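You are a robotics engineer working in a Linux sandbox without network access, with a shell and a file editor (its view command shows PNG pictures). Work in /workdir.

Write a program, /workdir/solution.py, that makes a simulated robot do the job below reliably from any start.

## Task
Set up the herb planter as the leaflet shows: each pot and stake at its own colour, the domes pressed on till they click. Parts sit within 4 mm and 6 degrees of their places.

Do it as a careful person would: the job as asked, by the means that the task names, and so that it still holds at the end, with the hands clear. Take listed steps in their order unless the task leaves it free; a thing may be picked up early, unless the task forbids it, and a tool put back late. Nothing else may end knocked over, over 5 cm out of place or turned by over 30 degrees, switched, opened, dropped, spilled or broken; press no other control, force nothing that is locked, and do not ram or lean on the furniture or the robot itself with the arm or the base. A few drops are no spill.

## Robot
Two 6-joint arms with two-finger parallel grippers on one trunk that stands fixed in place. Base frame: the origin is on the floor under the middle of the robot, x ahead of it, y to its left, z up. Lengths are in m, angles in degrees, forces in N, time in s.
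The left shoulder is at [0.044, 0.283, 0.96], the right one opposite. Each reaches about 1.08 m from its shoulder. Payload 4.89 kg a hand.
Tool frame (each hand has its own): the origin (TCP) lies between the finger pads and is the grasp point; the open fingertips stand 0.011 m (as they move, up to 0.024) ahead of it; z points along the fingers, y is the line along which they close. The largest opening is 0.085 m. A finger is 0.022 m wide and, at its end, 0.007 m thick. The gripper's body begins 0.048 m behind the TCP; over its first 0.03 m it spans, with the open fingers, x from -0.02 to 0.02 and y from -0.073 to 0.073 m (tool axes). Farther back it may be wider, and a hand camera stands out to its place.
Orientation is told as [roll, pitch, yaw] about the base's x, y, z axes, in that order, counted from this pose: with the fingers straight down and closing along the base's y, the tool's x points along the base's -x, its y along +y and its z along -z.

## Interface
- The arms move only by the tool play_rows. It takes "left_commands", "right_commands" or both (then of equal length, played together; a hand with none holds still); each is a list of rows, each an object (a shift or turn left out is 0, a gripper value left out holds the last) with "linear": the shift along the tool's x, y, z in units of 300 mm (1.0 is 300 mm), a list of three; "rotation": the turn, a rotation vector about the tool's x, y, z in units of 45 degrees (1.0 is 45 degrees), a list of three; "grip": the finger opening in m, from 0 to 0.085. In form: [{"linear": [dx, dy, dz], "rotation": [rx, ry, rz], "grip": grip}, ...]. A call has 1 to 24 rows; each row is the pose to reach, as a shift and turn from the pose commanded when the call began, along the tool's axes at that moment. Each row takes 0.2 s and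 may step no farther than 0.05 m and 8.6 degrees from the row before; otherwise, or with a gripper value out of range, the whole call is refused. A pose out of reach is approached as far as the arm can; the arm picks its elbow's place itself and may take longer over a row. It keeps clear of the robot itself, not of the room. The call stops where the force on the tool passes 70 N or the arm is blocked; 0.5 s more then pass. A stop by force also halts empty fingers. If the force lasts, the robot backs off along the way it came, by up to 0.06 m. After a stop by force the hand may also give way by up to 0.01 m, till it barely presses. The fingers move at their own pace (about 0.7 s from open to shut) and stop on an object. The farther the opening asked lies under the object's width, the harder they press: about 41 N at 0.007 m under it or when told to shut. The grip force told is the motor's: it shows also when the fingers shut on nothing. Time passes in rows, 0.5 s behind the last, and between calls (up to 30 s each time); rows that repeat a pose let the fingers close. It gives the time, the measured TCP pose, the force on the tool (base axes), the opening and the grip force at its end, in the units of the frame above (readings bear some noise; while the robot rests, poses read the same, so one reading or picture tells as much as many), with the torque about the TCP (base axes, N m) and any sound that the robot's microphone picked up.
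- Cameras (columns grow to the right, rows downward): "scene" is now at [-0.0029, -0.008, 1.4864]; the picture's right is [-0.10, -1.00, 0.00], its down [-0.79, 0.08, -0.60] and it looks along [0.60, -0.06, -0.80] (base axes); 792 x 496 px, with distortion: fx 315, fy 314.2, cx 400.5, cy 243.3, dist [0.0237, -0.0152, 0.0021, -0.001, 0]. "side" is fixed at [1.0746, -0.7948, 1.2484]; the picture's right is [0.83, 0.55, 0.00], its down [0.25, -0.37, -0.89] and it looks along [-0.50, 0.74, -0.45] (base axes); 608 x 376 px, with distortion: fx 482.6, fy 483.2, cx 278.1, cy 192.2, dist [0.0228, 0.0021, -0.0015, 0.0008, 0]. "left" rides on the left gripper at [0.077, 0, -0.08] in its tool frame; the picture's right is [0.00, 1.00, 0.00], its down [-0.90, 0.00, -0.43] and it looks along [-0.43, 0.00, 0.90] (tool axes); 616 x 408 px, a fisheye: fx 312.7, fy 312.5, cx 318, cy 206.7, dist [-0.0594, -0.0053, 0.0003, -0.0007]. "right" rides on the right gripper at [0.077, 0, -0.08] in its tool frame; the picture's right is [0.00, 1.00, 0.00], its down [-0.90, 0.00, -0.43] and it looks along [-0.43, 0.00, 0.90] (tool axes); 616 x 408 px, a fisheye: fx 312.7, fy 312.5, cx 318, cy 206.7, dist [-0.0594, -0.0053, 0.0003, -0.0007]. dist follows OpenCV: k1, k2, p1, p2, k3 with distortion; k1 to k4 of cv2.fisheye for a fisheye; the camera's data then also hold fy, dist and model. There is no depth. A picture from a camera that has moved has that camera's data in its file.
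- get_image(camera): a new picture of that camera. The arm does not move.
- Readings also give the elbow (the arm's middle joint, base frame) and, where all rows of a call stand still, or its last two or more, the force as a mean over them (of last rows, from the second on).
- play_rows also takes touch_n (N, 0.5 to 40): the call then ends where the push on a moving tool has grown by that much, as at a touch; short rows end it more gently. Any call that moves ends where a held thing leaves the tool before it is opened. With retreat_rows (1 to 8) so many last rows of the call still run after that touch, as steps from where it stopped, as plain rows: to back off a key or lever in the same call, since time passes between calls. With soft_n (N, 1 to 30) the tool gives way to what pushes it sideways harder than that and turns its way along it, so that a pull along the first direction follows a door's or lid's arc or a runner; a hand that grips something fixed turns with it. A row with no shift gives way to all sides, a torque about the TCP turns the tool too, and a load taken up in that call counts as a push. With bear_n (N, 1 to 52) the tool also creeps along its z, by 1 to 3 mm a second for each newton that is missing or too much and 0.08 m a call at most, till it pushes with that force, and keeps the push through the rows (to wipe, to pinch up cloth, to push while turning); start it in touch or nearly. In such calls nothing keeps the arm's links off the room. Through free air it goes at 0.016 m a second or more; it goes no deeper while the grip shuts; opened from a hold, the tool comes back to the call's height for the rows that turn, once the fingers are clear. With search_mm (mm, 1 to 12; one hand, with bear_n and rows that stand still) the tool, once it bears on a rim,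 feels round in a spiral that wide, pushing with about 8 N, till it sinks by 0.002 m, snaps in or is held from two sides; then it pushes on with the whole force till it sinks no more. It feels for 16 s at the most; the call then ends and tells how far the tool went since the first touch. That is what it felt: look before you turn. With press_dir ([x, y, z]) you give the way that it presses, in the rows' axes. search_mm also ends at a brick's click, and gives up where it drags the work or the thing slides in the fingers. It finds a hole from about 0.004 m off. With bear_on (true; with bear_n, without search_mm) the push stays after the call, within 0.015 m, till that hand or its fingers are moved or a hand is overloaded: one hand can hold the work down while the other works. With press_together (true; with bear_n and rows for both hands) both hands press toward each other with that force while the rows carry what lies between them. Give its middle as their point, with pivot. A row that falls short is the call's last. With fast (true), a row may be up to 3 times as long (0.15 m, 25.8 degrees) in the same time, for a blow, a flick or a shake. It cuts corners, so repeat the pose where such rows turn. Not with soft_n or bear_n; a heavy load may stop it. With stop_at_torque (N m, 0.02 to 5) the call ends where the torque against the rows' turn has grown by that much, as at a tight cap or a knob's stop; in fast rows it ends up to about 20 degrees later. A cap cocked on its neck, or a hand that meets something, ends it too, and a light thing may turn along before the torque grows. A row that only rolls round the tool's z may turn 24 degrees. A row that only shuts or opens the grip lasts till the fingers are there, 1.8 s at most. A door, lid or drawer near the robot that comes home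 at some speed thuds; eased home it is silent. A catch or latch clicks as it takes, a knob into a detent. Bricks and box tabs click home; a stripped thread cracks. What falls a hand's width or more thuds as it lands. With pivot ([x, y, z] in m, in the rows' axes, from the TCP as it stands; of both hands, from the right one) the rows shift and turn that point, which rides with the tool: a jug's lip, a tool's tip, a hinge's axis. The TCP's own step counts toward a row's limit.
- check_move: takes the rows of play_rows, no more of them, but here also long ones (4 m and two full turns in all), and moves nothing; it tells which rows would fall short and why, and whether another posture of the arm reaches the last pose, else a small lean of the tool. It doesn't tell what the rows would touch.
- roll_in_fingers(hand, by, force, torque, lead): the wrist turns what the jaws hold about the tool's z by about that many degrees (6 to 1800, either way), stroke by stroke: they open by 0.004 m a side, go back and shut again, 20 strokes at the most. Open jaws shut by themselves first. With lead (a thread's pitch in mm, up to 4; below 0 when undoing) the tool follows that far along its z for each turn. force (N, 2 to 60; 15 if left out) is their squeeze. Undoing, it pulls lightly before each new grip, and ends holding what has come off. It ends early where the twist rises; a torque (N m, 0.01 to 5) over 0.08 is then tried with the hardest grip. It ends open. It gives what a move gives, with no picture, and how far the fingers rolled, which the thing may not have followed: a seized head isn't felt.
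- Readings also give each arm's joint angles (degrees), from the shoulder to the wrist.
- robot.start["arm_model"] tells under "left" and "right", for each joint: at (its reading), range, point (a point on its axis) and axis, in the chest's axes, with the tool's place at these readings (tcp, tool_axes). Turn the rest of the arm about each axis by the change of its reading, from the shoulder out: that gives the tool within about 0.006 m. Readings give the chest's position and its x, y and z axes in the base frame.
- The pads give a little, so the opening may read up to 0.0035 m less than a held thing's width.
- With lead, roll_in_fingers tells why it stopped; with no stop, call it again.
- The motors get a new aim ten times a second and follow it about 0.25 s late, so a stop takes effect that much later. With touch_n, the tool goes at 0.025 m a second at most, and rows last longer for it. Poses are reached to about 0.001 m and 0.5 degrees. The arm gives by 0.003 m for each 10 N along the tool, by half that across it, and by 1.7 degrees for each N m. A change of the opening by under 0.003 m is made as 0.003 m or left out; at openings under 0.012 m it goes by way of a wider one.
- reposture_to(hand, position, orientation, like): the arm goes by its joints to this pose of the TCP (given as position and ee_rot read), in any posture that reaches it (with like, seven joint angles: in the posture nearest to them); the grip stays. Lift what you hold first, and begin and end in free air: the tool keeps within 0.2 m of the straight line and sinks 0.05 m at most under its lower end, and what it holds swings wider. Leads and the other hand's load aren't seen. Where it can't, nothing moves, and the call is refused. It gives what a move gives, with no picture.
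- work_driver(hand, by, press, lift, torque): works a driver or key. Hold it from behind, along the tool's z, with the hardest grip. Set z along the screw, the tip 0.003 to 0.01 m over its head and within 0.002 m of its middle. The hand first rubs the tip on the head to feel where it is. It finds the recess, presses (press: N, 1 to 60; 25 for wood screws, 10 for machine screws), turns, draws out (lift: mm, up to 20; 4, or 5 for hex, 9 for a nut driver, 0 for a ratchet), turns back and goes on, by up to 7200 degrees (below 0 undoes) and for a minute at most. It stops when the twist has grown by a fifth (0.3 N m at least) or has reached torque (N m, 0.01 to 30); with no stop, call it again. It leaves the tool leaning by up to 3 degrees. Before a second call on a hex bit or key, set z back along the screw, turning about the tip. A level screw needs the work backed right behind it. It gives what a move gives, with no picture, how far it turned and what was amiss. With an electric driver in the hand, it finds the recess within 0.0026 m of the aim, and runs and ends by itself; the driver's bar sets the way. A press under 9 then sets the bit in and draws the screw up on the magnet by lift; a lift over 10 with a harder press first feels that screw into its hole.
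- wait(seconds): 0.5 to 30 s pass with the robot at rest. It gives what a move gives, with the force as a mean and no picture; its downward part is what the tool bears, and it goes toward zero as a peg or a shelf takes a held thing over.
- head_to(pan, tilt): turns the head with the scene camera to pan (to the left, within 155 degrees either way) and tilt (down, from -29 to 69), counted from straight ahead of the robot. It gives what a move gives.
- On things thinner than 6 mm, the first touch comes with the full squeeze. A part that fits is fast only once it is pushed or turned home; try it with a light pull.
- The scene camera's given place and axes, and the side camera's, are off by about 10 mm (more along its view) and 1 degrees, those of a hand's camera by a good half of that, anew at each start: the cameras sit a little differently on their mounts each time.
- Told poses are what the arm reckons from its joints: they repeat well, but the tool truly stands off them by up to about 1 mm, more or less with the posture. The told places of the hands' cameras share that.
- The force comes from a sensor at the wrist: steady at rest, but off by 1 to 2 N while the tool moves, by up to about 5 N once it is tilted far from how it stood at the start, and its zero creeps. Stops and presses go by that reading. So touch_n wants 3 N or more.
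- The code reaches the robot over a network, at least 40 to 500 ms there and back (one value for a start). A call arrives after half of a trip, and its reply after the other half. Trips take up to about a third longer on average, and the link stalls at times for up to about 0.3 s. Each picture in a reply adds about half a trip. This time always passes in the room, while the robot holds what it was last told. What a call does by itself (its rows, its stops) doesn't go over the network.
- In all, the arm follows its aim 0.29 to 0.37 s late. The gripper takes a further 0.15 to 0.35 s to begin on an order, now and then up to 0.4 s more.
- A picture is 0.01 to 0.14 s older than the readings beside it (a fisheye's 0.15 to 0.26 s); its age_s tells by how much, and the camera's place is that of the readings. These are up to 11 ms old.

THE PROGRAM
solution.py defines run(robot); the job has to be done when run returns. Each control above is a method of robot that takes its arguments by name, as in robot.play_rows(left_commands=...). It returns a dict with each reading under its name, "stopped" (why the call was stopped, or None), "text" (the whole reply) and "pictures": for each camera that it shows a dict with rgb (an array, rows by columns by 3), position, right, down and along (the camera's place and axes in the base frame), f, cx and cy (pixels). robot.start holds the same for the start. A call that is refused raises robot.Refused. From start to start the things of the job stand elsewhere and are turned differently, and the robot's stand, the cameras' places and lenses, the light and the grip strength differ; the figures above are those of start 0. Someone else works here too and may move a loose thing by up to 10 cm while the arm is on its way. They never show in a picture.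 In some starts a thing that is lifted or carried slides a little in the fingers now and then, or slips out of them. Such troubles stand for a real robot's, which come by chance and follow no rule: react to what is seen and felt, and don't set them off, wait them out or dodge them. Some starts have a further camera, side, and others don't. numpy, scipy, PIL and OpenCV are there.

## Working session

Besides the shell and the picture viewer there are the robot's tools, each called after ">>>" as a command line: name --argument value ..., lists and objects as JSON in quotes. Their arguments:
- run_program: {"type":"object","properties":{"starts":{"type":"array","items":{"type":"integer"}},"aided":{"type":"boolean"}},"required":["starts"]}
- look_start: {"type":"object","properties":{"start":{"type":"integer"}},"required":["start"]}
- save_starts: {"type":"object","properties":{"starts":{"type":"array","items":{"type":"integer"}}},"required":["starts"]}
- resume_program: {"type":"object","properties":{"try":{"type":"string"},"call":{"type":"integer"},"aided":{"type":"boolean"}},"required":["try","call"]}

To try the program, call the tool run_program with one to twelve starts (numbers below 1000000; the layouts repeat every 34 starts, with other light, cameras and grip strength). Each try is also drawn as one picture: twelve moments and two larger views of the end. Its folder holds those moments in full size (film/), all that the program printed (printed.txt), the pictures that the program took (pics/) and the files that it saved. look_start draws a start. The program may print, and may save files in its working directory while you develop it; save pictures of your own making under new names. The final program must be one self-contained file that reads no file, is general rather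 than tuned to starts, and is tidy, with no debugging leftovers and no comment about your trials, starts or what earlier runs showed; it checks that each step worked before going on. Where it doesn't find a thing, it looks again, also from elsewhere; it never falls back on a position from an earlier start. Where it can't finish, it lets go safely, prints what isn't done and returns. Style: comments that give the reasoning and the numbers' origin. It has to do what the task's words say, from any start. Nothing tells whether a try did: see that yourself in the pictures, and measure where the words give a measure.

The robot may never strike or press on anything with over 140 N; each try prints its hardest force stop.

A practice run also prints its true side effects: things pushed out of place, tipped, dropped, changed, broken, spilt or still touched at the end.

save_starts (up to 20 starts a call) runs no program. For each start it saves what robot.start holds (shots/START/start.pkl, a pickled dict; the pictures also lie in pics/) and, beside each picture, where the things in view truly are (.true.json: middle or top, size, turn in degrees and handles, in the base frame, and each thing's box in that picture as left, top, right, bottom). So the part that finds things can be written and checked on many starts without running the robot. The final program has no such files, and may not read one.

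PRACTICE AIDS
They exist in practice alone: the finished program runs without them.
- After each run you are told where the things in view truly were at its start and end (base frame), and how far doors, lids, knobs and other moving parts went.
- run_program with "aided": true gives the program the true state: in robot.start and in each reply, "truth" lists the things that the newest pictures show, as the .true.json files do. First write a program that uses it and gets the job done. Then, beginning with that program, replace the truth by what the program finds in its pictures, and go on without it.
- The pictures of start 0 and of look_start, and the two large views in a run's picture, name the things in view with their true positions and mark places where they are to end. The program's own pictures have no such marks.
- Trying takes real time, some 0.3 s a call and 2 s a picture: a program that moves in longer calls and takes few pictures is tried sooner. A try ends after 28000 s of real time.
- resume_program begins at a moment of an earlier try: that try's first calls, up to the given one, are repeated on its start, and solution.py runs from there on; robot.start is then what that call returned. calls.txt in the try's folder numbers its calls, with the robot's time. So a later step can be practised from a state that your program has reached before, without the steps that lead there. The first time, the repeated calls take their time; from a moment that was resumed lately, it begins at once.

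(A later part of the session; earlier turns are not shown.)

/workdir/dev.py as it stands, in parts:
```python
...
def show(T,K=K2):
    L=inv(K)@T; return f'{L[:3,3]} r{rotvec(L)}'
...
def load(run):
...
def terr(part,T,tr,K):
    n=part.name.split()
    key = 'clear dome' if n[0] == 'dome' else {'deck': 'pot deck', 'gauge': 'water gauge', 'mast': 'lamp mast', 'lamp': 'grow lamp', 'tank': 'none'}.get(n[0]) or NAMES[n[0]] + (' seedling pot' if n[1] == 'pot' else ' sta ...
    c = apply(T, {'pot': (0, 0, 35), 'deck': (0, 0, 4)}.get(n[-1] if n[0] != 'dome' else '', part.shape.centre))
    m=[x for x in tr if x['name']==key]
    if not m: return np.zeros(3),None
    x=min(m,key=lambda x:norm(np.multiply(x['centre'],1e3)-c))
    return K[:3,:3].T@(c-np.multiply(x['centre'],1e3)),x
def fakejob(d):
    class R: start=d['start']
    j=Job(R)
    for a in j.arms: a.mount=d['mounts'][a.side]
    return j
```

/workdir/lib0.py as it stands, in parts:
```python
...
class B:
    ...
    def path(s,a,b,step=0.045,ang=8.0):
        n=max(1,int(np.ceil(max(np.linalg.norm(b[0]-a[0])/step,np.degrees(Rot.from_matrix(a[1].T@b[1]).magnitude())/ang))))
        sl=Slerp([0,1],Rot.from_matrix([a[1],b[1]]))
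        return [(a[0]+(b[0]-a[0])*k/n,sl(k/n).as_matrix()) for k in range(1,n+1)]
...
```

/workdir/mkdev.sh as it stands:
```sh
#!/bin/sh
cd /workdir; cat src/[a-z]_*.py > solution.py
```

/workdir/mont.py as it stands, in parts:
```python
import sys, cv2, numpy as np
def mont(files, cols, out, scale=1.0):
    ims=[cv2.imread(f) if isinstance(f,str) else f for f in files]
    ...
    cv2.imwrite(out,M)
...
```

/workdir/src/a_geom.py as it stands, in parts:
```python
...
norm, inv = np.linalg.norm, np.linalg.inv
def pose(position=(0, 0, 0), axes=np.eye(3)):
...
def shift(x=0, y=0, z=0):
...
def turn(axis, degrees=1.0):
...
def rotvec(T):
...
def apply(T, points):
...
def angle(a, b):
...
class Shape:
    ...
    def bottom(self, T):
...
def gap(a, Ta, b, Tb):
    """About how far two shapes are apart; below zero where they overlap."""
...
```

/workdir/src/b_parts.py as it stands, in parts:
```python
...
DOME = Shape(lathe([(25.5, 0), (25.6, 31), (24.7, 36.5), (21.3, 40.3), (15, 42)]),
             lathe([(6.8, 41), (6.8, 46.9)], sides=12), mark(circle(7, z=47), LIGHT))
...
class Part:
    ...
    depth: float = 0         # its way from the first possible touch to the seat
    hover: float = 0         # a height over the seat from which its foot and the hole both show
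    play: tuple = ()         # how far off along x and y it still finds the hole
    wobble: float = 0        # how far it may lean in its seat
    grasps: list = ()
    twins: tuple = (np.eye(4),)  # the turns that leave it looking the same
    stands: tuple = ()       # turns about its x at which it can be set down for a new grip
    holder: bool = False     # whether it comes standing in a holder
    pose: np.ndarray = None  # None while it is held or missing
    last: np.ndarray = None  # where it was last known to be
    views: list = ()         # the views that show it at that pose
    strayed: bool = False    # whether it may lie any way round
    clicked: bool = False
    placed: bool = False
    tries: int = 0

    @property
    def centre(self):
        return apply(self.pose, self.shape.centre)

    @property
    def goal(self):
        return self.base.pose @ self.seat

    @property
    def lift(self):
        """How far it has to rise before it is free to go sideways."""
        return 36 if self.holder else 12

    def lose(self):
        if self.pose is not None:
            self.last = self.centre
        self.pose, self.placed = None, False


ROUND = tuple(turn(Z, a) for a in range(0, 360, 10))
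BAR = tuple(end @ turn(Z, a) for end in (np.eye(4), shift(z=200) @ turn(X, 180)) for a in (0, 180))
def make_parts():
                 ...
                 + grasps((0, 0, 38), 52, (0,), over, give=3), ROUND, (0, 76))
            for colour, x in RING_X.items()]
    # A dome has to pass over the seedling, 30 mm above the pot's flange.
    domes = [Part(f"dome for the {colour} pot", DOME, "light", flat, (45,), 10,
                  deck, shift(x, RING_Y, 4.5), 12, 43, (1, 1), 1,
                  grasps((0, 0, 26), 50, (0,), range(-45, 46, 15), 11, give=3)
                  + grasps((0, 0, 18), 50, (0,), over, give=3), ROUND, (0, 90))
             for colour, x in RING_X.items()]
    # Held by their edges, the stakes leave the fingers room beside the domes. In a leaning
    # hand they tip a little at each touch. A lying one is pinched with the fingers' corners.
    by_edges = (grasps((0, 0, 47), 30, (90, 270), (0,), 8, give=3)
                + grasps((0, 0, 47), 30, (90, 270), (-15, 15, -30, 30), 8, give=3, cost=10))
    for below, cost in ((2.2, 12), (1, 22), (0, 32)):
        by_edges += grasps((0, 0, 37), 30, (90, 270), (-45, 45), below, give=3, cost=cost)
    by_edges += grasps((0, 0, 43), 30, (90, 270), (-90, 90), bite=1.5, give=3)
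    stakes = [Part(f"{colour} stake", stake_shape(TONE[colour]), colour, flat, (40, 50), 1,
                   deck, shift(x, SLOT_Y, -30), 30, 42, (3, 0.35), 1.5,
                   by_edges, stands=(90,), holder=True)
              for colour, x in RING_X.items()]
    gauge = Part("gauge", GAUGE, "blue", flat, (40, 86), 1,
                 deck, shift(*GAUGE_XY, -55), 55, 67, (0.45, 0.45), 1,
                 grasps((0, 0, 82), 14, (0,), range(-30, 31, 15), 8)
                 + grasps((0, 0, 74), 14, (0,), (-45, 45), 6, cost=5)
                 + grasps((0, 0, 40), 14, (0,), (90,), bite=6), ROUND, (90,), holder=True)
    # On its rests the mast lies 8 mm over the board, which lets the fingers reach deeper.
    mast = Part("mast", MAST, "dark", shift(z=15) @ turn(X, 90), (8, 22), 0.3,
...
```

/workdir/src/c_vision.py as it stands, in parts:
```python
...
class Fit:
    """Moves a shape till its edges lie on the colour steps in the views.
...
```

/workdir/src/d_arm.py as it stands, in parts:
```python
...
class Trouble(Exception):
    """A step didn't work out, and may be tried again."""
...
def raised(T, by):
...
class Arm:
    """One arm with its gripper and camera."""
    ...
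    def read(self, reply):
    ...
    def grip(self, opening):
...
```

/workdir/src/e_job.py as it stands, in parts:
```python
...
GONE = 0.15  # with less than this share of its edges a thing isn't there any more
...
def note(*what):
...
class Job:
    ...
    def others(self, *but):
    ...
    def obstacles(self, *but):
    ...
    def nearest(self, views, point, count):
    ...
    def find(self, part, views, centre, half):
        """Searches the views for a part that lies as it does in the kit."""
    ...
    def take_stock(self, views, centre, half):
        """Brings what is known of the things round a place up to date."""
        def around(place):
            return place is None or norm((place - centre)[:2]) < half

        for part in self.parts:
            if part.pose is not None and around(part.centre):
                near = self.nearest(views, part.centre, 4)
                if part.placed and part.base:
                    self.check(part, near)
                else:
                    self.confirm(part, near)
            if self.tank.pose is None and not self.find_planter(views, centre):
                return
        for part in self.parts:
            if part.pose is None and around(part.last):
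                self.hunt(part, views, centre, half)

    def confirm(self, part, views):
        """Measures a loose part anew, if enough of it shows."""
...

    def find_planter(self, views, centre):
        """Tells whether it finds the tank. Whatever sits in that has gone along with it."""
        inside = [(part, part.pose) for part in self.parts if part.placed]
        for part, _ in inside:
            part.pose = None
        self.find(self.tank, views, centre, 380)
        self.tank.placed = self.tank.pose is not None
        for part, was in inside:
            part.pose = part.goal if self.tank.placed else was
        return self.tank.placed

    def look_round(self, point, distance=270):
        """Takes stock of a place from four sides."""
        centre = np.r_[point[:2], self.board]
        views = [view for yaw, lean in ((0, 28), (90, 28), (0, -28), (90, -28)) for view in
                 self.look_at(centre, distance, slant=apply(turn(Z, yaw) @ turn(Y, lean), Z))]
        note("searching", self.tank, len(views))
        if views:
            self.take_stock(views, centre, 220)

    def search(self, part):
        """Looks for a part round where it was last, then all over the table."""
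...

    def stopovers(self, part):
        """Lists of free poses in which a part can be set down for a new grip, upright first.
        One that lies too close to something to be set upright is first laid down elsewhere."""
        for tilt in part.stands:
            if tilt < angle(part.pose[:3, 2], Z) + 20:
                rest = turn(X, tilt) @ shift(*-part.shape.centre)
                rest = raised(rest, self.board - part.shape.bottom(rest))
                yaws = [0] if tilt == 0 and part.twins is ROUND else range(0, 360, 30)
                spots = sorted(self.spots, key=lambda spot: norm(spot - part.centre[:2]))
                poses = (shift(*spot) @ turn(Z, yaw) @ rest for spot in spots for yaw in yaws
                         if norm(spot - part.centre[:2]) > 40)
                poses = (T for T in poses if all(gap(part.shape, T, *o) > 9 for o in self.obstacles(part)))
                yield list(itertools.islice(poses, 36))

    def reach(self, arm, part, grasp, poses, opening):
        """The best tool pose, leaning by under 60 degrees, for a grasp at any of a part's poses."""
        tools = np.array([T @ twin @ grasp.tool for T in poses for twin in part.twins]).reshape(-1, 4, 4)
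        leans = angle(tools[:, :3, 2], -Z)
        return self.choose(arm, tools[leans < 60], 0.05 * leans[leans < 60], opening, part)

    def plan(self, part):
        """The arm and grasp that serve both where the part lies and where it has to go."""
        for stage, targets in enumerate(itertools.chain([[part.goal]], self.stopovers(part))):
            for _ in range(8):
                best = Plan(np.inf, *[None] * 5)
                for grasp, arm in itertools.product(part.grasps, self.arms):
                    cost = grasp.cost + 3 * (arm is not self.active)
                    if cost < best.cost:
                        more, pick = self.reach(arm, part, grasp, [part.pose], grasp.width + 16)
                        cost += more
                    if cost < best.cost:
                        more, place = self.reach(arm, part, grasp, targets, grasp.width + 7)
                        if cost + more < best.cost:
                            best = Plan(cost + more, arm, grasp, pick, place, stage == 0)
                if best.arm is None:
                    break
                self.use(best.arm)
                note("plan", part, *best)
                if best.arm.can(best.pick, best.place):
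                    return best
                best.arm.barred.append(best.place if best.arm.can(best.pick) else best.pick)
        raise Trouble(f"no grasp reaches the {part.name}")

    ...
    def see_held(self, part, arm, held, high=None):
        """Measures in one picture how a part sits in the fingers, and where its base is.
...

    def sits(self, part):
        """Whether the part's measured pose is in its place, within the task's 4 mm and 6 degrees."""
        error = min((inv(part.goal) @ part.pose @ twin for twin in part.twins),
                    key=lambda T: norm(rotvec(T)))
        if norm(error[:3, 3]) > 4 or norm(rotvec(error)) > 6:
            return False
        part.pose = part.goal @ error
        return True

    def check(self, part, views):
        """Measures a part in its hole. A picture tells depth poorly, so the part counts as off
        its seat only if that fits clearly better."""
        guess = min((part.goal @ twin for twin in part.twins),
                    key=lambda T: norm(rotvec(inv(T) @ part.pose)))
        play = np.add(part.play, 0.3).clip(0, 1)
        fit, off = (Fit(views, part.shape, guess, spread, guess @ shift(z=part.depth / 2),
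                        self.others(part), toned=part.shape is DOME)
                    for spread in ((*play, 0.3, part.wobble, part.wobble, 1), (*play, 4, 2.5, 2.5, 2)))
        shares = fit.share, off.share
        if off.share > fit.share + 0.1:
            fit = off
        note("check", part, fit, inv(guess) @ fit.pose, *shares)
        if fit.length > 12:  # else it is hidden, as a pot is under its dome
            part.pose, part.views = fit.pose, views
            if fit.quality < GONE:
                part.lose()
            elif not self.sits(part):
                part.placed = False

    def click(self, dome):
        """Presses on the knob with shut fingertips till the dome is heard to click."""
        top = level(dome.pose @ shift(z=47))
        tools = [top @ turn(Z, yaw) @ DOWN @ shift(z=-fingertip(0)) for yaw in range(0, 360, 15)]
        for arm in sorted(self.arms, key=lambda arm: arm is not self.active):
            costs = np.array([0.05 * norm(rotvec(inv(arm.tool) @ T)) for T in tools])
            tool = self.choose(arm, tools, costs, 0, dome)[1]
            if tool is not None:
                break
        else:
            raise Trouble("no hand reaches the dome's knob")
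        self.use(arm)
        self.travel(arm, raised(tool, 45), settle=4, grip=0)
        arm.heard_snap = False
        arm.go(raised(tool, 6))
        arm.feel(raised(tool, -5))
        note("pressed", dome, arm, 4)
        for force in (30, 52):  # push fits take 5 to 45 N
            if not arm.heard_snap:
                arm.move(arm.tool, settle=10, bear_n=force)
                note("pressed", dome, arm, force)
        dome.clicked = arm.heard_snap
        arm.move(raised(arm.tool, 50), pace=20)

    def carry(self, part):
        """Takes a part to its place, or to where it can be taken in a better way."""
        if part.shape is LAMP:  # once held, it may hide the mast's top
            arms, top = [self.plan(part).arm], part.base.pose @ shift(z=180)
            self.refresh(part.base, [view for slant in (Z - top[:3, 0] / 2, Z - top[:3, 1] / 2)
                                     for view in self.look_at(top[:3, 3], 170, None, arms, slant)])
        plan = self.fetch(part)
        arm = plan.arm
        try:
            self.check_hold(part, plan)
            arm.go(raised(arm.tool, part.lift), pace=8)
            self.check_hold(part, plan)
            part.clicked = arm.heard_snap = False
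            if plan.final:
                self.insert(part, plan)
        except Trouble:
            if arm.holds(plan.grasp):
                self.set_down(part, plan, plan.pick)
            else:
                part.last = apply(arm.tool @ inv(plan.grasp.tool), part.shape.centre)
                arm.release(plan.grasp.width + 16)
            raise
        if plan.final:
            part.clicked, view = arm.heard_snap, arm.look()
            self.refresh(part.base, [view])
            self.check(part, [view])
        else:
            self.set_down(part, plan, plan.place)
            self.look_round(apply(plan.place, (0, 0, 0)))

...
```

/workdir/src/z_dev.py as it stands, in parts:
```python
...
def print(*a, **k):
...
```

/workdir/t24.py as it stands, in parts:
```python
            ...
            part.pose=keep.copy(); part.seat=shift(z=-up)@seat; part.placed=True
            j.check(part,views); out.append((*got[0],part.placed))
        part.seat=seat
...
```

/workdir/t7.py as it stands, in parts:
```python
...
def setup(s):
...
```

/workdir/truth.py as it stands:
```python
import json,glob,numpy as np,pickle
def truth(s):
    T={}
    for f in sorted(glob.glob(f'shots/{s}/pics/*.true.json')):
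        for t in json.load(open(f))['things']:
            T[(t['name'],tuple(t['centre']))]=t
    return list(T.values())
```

```bash
cd /workdir && cat > rep.py <<'E'
def rep(p,*pairs):
    s=open(p).read()
    for a,b in pairs:
        assert s.count(a)==1,(s.count(a),a)
        s=s.replace(a,b)
    open(p,'w').write(s)
E
python - <<'E'
from rep import rep
s=open('src/e_job.py').read()
a=s.index("    def sits(self, part):"); b=s.index("    def click(self, dome):")
s=s[:a]+'''    def check(self, part, views):
        """Measures a part in its hole. A picture tells depth poorly, so the part counts as off
        its seat only if that fits better."""
        home = part.home
        # The hole holds it sideways, but the mast's top may sway.
        play = np.add(part.play, 0.3).clip(0, 1) + np.radians(part.base.wobble) * abs(part.seat[2, 3])
        fit, off = (Fit(views, part.shape, raised(home, up), (*play, *spread),
                        home @ shift(z=part.depth / 2), self.others(part), toned=part.shape is DOME)
                    for up, spread in ((0, (0.3, part.wobble, part.wobble, 1)),
                                       (max(0, (part.pose - home)[2, 3]), (3, 2, 2, 1.5))))
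        shares = fit.share, off.share
        if off.share > fit.share + 0.03:
            fit = off
        note("check", part, fit, inv(home) @ fit.pose, *shares)
        if fit.length > 12:  # else it is hidden, as a pot is under its dome
            part.pose, part.views = fit.pose, views
            if fit.quality < GONE:
                part.lose()
            part.placed = part.placed and part.sits()

'''+s[b:]
open('src/e_job.py','w').write(s)
rep('src/e_job.py',
('''                if part.placed and part.base:
''','''                if part.sits(higher=12):
'''),
('''            self.check(part, [view])
''','''            self.check(part, [view])
            if not part.sits():
                raise Trouble(f"the {part.name} doesn't seem to be home")
'''),
('''        if not self.sits(part):
            self.carry(part)
        if part.pose is not None and self.sits(part):
''','''        if not part.sits():
            self.carry(part)
        if part.sits():
            part.pose = part.pose @ part.twin
'''))
rep('src/b_parts.py',
('''    @property
    def lift(self):
''','''    @property
    def twin(self):
        """The turn that makes its pose most like its goal, and leaves it looking the same."""
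        return min(self.twins, key=lambda T: norm(rotvec(inv(self.goal) @ self.pose @ T)))

    @property
    def home(self):
        return self.goal @ inv(self.twin)

    def sits(self, higher=0):
        """Whether it is in its hole, as high and as straight as the task allows (4 mm, 6 degrees).
        The hole keeps it closer sideways than that can be measured."""
        if self.pose is None or self.base is None or self.base.pose is None:
            return False
        error = inv(self.goal) @ self.pose @ self.twin
        return norm(error[:2, 3]) < 6 and -6 < error[2, 3] < 4 + higher and norm(rotvec(error)) < 6 + higher

    @property
    def lift(self):
'''))
E
sed -i 's/out.append((\*got\[0\],part.placed))/out.append((*got[0],part.placed))/' t24.py
(python t24.py 023 0 > /tmp/a.txt 2>&1 &) ; python t24.py 023 1; sleep 10; cat /tmp/a.txt
```

```text
deck1   n 20 home min 0.76 gain med/max -0.01 0.01 | 6 mm high: gain min/med 0.32 0.36 caught 1.00
deckN   n 12 home min 0.49 gain med/max 0.00 0.06 | 6 mm high: gain min/med 0.11 0.30 caught 1.00
dome1   n 20 home min 0.53 gain med/max 0.03 0.09 | 6 mm high: gain min/med 0.24 0.30 caught 1.00
domeN   n 40 home min 0.43 gain med/max 0.00 0.09 | 6 mm high: gain min/med 0.10 0.22 caught 1.00
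gauge1  n  5 home min 0.53 gain med/max -0.00 0.04 | 6 mm high: gain min/med 0.16 0.25 caught 0.80
gaugeN  n 10 home min 0.39 gain med/max 0.04 0.23 | 6 mm high: gain min/med 0.13 0.18 caught 0.80
lamp1   n  6 home min 0.62 gain med/max -0.00 0.02 | 6 mm high: gain min/med -0.02 0.07 caught 0.83
lampN   n  7 home min 0.49 gain med/max 0.01 0.01 | 6 mm high: gain min/med 0.10 0.13 caught 1.00
mast1   n  5 home min 0.69 gain med/max 0.01 0.03 | 6 mm high: gain min/med 0.04 0.05 caught 1.00
mastN   n 11 home min 0.42 gain med/max -0.00 0.09 | 6 mm high: gain min/med -0.02 -0.00 caught 0.09
pot1    n 35 home min 0.58 gain med/max -0.00 0.09 | 6 mm high: gain min/med -0.09 0.36 caught 0.89
potN    n 18 home min 0.33 gain med/max 0.03 0.37 | 6 mm high: gain min/med 0.14 0.21 caught 0.94
stake1  n 20 home min 0.53 gain med/max 0.00 0.02 | 6 mm high: gain min/med -0.04 0.05 caught 0.70
stakeN  n 42 home min 0.26 gain med/max 0.00 0.21 | 6 mm high: gain min/med -0.02 0.10 caught 0.83
deck1   n  6 home min 0.74 gain med/max 0.00 0.01 | 6 mm high: gain min/med 0.46 0.57 caught 1.00
deckN   n  6 home min 0.52 gain med/max 0.01 0.04 | 6 mm high: gain min/med 0.07 0.24 caught 0.67
dome1   n 24 home min 0.50 gain med/max 0.06 0.11 | 6 mm high: gain min/med 0.21 0.30 caught 1.00
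domeN   n 24 home min 0.50 gain med/max 0.01 0.05 | 6 mm high: gain min/med 0.08 0.18 caught 0.96
gauge1  n  5 home min 0.59 gain med/max 0.00 0.01 | 6 mm high: gain min/med 0.10 0.23 caught 1.00
gaugeN  n  6 home min 0.50 gain med/max 0.02 0.05 | 6 mm high: gain min/med 0.14 0.15 caught 0.83
lamp1   n  6 home min 0.53 gain med/max -0.00 0.01 | 6 mm high: gain min/med -0.02 0.07 caught 0.83
lampN   n  6 home min 0.57 gain med/max 0.00 0.01 | 6 mm high: gain min/med 0.11 0.16 caught 1.00
mast1   n  6 home min 0.64 gain med/max 0.02 0.03 | 6 mm high: gain min/med 0.04 0.06 caught 1.00
mastN   n  6 home min 0.50 gain med/max 0.00 0.01 | 6 mm high: gain min/med -0.00 0.00 caught 0.00
pot1    n 24 home min 0.63 gain med/max -0.01 0.01 | 6 mm high: gain min/med -0.03 0.36 caught 0.96
potN    n  1 home min 0.24 gain med/max 0.42 0.42 | 6 mm high: gain min/med 0.68 0.68 caught 1.00
stake1  n 24 home min 0.55 gain med/max 0.00 0.01 | 6 mm high: gain min/med -0.19 0.06 caught 0.75
stakeN  n 24 home min 0.50 gain med/max 0.00 0.11 | 6 mm high: gain min/med -0.01 0.05 caught 0.75
```

```bash
cd /workdir && python - <<'E'
from rep import rep
s=open('src/e_job.py').read()
a=s.index("        for part in self.parts:\n            if part.pose is not None and around(part.centre):"); b=s.index("        for part in self.parts:\n            if part.pose is None and around(part.last):")
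s=s[:a]+'''        if (self.tank.pose is None or around(self.tank.centre)) and not self.find_planter(views, centre):
            return
        for part in self.parts[1:]:
            covered = part.cover and part.cover.placed
            if part.pose is not None and around(part.centre) and not covered:
                measure = self.check if part.sits(higher=12) else self.confirm
                measure(part, self.nearest(views, part.centre, 4))
                part.placed = part.placed and part.sits()
'''+s[b:]
a=s.index("    def find_planter(self"); b=s.index("    def look_round(self")
s=s[:a]+'''    def find_planter(self, views, centre):
        """Measures the tank anew or searches for it, and tells whether it is there.
        Whatever sits in it has gone along with it."""
        tank, was = self.tank, self.tank.pose
        inside = [(part, part.pose) for part in self.parts[1:] if part.placed]
        if was is not None:
            self.confirm(tank, self.nearest(views, tank.centre, 4))
        if tank.pose is None:
            for part, _ in inside:
                part.pose = None
            self.find(tank, views, centre, 380)
        tank.placed = tank.pose is not None
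        for part, old in inside:
            moved = tank.placed and tank.pose is not was and part.base.pose is not None
            part.pose = part.goal if moved else old
        return tank.placed

'''+s[b:]
open('src/e_job.py','w').write(s)
rep('src/e_job.py',
('''        if fit.length > 12:  # else it is hidden, as a pot is under its dome
''','''        if fit.length > 12:  # else too little of it shows
'''),
('''            part.placed = part.placed and part.sits()

    def click''','''
    def click'''))
rep('src/b_parts.py',
('''    pose: np.ndarray = None  # None''','''    cover: "Part" = None     # what hides it in the end
    pose: np.ndarray = None  # None'''),
('''    # Held by their edges, the stakes''','''    for pot, dome in zip(pots, domes):
        pot.cover = dome
    # Held by their edges, the stakes'''))
E
cat > t25.py <<'E'
# replay 'held' events that followed a touch: old against new estimate
from dev import *
import sys,re,collections
res=collections.defaultdict(list)
for run in sorted(glob.glob('runs/023_start*')+glob.glob('runs/019_start*')):
    d=load(os.path.basename(run)); j=fakejob(d); P={p.name:p for p in j.parts}
    highs=[re.search(r'high (\S+)',l)[1] for l in open(run+'/log.txt') if re.match(r'\[.*?\] held ',l)]
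    evs=[(k,e) for k,e in enumerate(d['events']) if e['what']=='held']
    for (k,ev),h in zip(evs,highs):
        if h=='None': continue
        for n,T in ev['poses'].items(): P[n].pose=None if T is None else T.copy()
        j.board=ev['board']; j.kit=j.tank.pose; part=P[ev['part']]; v=d['v'][ev['shot']]
        class A: tool=ev['tool']; look=lambda s:v
        tr=d['shots'][ev['shot']]['truth']
        if part.base.pose is None: continue
        try: new=ev['tool']@j.see_held(part,A(),ev['held'],float(h))
        except Trouble as t: print(run,t); continue
        eb,xb=terr(part.base,part.base.pose,tr,ev['K'])
        (eo,x),(en,_)=terr(part,ev['pose'],tr,ev['K']),terr(part,new,tr,ev['K'])
        if x is None: continue
        kind='dome' if 'dome' in part.name else part.name.split()[-1]
        res[kind].append(np.r_[eo-eb,en-eb,float(h)])
for k,v in res.items():
    v=np.array(v); print(k,len(v),'old rms',np.sqrt((v[:,:3]**2).mean(0)),'new rms',np.sqrt((v[:,3:6]**2).mean(0)),'max',abs(v[:,:2]).max(),abs(v[:,3:5]).max(),'high',np.percentile(v[:,6],[0,25,50,75,100]))
E
python t25.py
```

```text
stake 46 old rms [0.5  0.75 0.54] new rms [0.51 0.72 0.54] max 1.8185385394091318 1.8181511920902484 high [-2.5  -1.27 -1.   -0.43  0.5 ]
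dome 2 old rms [0.07 0.17 2.91] new rms [2.27 1.33 2.36] max 0.23583787030039366 2.3280316898315156 high [0.6  1.17 1.75 2.33 2.9 ]
mast 3 old rms [0.74 0.41 1.74] new rms [0.74 0.91 1.74] max 1.0691466935761063 1.1133604182396637 high [-1.3  -1.   -0.7  -0.15  0.4 ]
lamp 13 old rms [3.39 1.21 3.53] new rms [0.98 1.1  0.46] max 5.077377995134686 1.6568405606772383 high [-5.2 -4.3 -4.  -3.6 -0.8]
deck 1 old rms [0.36 0.21 0.63] new rms [0.37 0.43 0.18] max 0.35692073377552086 0.4271809283470364 high [-1. -1. -1. -1. -1.]
gauge 3 old rms [0.64 0.85 0.37] new rms [0.5  0.92 0.36] max 1.3715648139755001 1.4597070551014375 high [-1.2  -0.85 -0.5  -0.3  -0.1 ]
```

```bash
cd /workdir && grep -B3 -A3 -E "held dome.*high -?[0-9]" runs/019*/log.txt runs/023*/log.txt | grep -v MOVED | sed -E 's/runs.//; s/.log.txt//' | cut -c1-210
```

```text
019_start1-[237 447s p50] peck dome for the red pot [0.0 0.0] [ 0.3 -0.2 14.9] F [0.5 0.2 0.7] op 51.2 
019_start1:[239 449s p51] held dome for the red pot [107.7 138.3 855.6] t0.4 y29.9 q0.34 sh0.38 L65 [33] slide[0.7 0.2 2.9][-0.1  0.7  0.0] s0.38/0.42 high 2.9 ERR[-0.5 -0.0 -2.9] t4 y-15
019_start1-[239 449s p51] base deck [  0.5 131.0 817.2] t0.6 y0.1 q0.55 sh0.57 L107 [54] d[-0.0  0.1 -0.0][-0.0  0.0 -0.0] ERR[-0.4 -0.3  0.2] t0 y0
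019_start1-[241 452s p51] peck dome for the red pot [0.3 0.2] [-0.1  0.4 12.0] F [ 0.2 -0.4  0.9] op 51.2 
019_start1-[244 456s p51] peck dome for the red pot [0.6 0.1] [ 1.4  0.4 -0.9] F [0.3 0.0 1.0] op 51.2 
--
019_start8-[278 512s p59] base deck [ -1.2 132.1 817.0] t0.9 y-0.3 q0.39 sh0.43 L103 [39] d[0.3 0.5 0.1][-0.0 -0.0 -0.1] ERR[-0.8  0.6  0.0] t0 y0
019_start8-[280 516s p59] peck dome for the yellow pot [0.0 0.0] [-0.4 -0.0 12.6] F [ 0.0  0.0 -0.1] op 50.8 
019_start8:[282 518s p60] held dome for the yellow pot [-48.4 138.7 859.3] t1.1 y29.7 q0.35 sh0.44 L67 [35] slide[ 2.9  0.0 -3.3][ 0.0 -0.3  0.0] s0.33/0.44 high 0.6 ERR[-0.8  0.6  2.8] t5 y-86
019_start8-[282 518s p60] base deck [ -1.2 132.0 817.1] t0.9 y-0.2 q0.46 sh0.46 L99 [45] d[-0.0 -0.1  0.1][-0.0 -0.0  0.1] ERR[-0.9  0.5  0.1] t0 y0
019_start8-[284 521s p60] peck dome for the yellow pot [0.0 0.0] [-0.0 -0.1  4.0] F [-0.4 -0.1  0.9] op 50.8 
019_start8-[285 523s p60] push dome for the yellow pot [0.0 0.0] [-0.0  0.1  3.5] F [-0.8  0.2  1.0] op 50.8 
```

```bash
cd /workdir && cat > t26.py <<'E'
# offline planner from a logged state, following stopovers
from dev import *
import sys
d=load(sys.argv[1]); j=fakejob(d); P={p.name:p for p in j.parts}
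first=[e for e in d['events'] if e['what']=='plan'][0]; ev=[e for e in d['events'] if e['what']=='trouble'][-1]
j.board=ev['board']; j.kit=first['poses']['tank']; K=ev['K']
j.holders=[first['poses'][p.name] for p in j.parts if p.holder]
j.spots=[apply(first['poses'][p.name],p.shape.centre)[:2] for p in j.parts if 0 in p.stands and abs(first['poses'][p.name][2,3]-j.board)<3]
for n,T in ev['poses'].items(): P[n].pose=T
Arm.can=lambda *a:True; Job.park=lambda *a:None
part=P[ev['part']]
for _ in range(4):
    t=time.time(); pl=j.plan(part); j.active=pl.arm
    part.pose=pl.place@inv(pl.grasp.tool)
    print(pl.arm.side,round(pl.cost,1),'lean',angle(pl.pick[:3,2],-Z).round(),angle(pl.place[:3,2],-Z).round(),'->',show(part.pose,K),pl.final,f'{time.time()-t:.1f}s')
    if pl.final: break
E
python t26.py 023_start9
cat > t27.py <<'E'
# offline: parts lying at random places and headings; can they be planned home?
from t7 import *
import sys,collections
rng=np.random.default_rng(int(sys.argv[1])); Arm.can=lambda *a:True; Job.park=lambda *a:None
for s in map(int,sys.argv[2:]):
    J,K=setup(s); J.holders=[p.pose for p in J.parts if p.holder]; J.kit=J.tank.pose
    J.spots=[p.centre[:2] for p in J.parts if 0 in p.stands]
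    for p in J.parts[1:]:
        if p.name in('purple pot','dome for the red pot','purple stake','gauge','mast','lamp'):
            start=p.centre; out=[]
            for k in range(10):
                while True:
                    tilt={'pot':76}.get(p.name.split()[-1] if 'dome' not in p.name else '',90) if p.name!='lamp' else rng.choice([0,0,90,180])
                    rest=turn(Z,rng.uniform(0,360))@turn(X,tilt)@shift(*-p.shape.centre); f=rng.uniform()
                    T=shift(*(f*start+(1-f)*p.goal[:3,3]+rng.normal(0,50,3))[:2])@raised(rest,J.board-p.shape.bottom(rest))
                    if all(gap(p.shape,T,*o)>1 for o in J.obstacles(p)): break
                p.pose=T; p.strayed=True; n=''
                if 'stake' in p.name and T[:3,1]@(J.kit[:3,1]-2*Z)<0: p.pose=T@turn(Z,180)
                try:
                    for _ in range(4):
                        pl=J.plan(p); J.active=pl.arm; p.pose=pl.place@inv(pl.grasp.tool); n+='F' if pl.final else 's'
                        if 'stake' in p.name and p.pose[:3,1]@(J.kit[:3,1]-2*Z)<0: p.pose=p.pose@turn(Z,180)
                        if pl.final: break
                except Trouble: n+='X'
                out.append(n)
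            print(s,p.name,' '.join(out),flush=True)
        p.pose=p.goal
E
(timeout 550 python t27.py 1 0 > /tmp/a.txt 2>&1 &) ; timeout 550 python t27.py 2 9; sleep 5; cat /tmp/a.txt
```

```text
9 purple pot sF ssF sF sF sF X sF sF sF sF
9 dome for the red pot F F ssss ssss F ssss F ssss F ssss
9 purple stake X X X X X X X X X X
9 gauge ssss ssss ssss X F X X ssss X X
9 mast ssss ssss ssss F ssss ssss F X ssss ssss
9 lamp ssss ssss X X X X X F F X
0 purple pot sF ssF sF X sF sF X X sF X
0 dome for the red pot sF sF sF sF F F F sF F F
0 purple stake X F F X X X X X X X
0 gauge X sF sF X X X X sF F X
0 mast X X F F sF sF X sF F F
0 lamp F X X X sF X X X X XTraceback (most recent call last):
  File "/workdir/t26.py", line 8, in <module>
    j.spots=[apply(first['poses'][p.name],p.shape.centre)[:2] for p in j.parts if 0 in p.stands and abs(first['poses'][p.name][2,3]-j.board)<3]
                                                                                                        ~~~~~~~~~~~~~~~~~~~~~~^^^^^
TypeError: 'NoneType' object is not subscriptable
```

```bash
cd /workdir && python - <<'E'
from rep import rep
s=open('src/e_job.py').read()
a=s.index("    def stopovers(self, part):"); b=s.index("    def reach(self, arm")
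s=s[:a]+'''    def stopovers(self, part):
        """Free poses nearby in which a part can be set down for a new grip."""
        found = []
        for tilt in part.stands:
            rest = turn(X, tilt) @ shift(*-part.shape.centre)
            rest = raised(rest, self.board - part.shape.bottom(rest))
            yaws = [0] if tilt == 0 and part.twins is ROUND else range(0, 360, 30)
            spots = sorted(self.spots, key=lambda spot: norm(spot - part.centre[:2]))
            poses = (shift(*spot) @ turn(Z, yaw) @ rest for spot in spots for yaw in yaws)
            poses = (T for T in poses if all(gap(part.shape, T, *o) > 9 for o in self.obstacles(part)))
            found += itertools.islice(poses, 72)
        return found

    def stages(self, part):
        """Lists of poses: the part's goal, then the stopovers one new grip from it, then two."""
        targets = [part.goal]
        yield targets
        stopovers = self.stopovers(part)
        for _ in range(2):
            ways = [(arm, grasp) for arm in self.arms for grasp in part.grasps
                    if self.reach(arm, part, grasp, targets, grasp.width + 7)[0] < np.inf]
            targets = [T for T in stopovers if any(
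                self.reach(arm, part, grasp, [T], grasp.width + 16)[0] < 25 for arm, grasp in ways)]
            yield targets

'''+s[b:]
open('src/e_job.py','w').write(s)
rep('src/e_job.py',("enumerate(itertools.chain([[part.goal]], self.stopovers(part)))","enumerate(self.stages(part))"))
rep('src/b_parts.py',("stands=(90,), holder=True","stands=(-90,), holder=True"))
rep('t26.py',("for p in j.parts if 0 in p.stands and","for p in j.parts if 0 in p.stands and first['poses'][p.name] is not None and"))
rep('t27.py',("out.append(n)","out.append(n+(str(apply(inv(K),apply(T,p.shape.centre))[:2].round().astype(int)).replace(' ',',') if 'X' in n else ''))"),("print(s,p.name,","print(s,p.name,f'{time.time()-t0:.0f}s',"),("start=p.centre;","t0=time.time(); start=p.centre;"))
E
python t26.py 023_start9; (timeout 520 python t27.py 1 0 > /tmp/a.txt 2>&1 &) ; timeout 520 python t27.py 2 9; sleep 5; cat /tmp/a.txt
```

```text
left 26.1 lean 21.0 24.0 -> [-202.38  -35.77  766.43] r[ 13.06 -75.22 -17.22] False 4.8s
left 18.7 lean 35.0 45.0 -> [-228.09  -35.64  750.03] r[ -0.   -0.  -20.3] False 3.2s
left 3.2 lean 0.0 1.0 -> [108.86 141.63 779.9 ] r[ 0.83 -0.49  9.77] True 0.2s
9 purple pot 52s sF ssF sF sF sF X[,49,146] sF sF sF sF
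9 dome for the red pot 86s F F sF sF F sF F sF F sF
9 purple stake 213s X[-44,111] X[-82,235] X[-131,,115] X[,25,149] X[-154,,200] X[-169,,213] sF X[,36,147] X[-51,,48] X[-153,,245]
9 gauge 153s sF sF sF X[208,209] F X[,34,153] X[202,134] sF X[72,47] X[167,186]
0 purple pot 79s sF ssF sF X[-190,,,66] sF sF X[-256,,,40] X[-305,,159] sF X[,20,131]
0 dome for the red pot 85s sF sF sF sF F F F sF F F
0 purple stake 157s X[,61,127] F F X[63,31] sF sF sF sF sF X[,58,143]
0 gauge 198s X[264,139] sF sF X[233,144] X[232,151] X[132,216] X[175,139] sF F X[171,153]
```

```bash
cd /workdir && ./mkdev.sh && python -c "import solution" && python t7.py 0 9 && python -m pyflakes solution.py 2>&1 | head
```

```text
0 7s deck:r4/0 green :r0/0 yellow:r1/0 purple:r1/0 red po:r0/0 dome f:r1/0 dome f:r1/0 dome f:r1/0 dome f:r1/0 green :r3/0 yellow:r4/0 purple:r4/0 red st:r4/0 gauge:r12/15 mast:r17/45 lamp:l4/0
9 7s deck:l7/0 green :l6/0 yellow:l6/0 purple:l10/15 red po:l3/0 dome f:l2/0 dome f:l1/0 dome f:l6/15 dome f:l0/0 green :l13/0 yellow:l13/0 purple:l11/0 red st:l13/0 gauge:l10/15 mast:l17/45 lamp:l16/15
python3.13: No module named pyflakes
```

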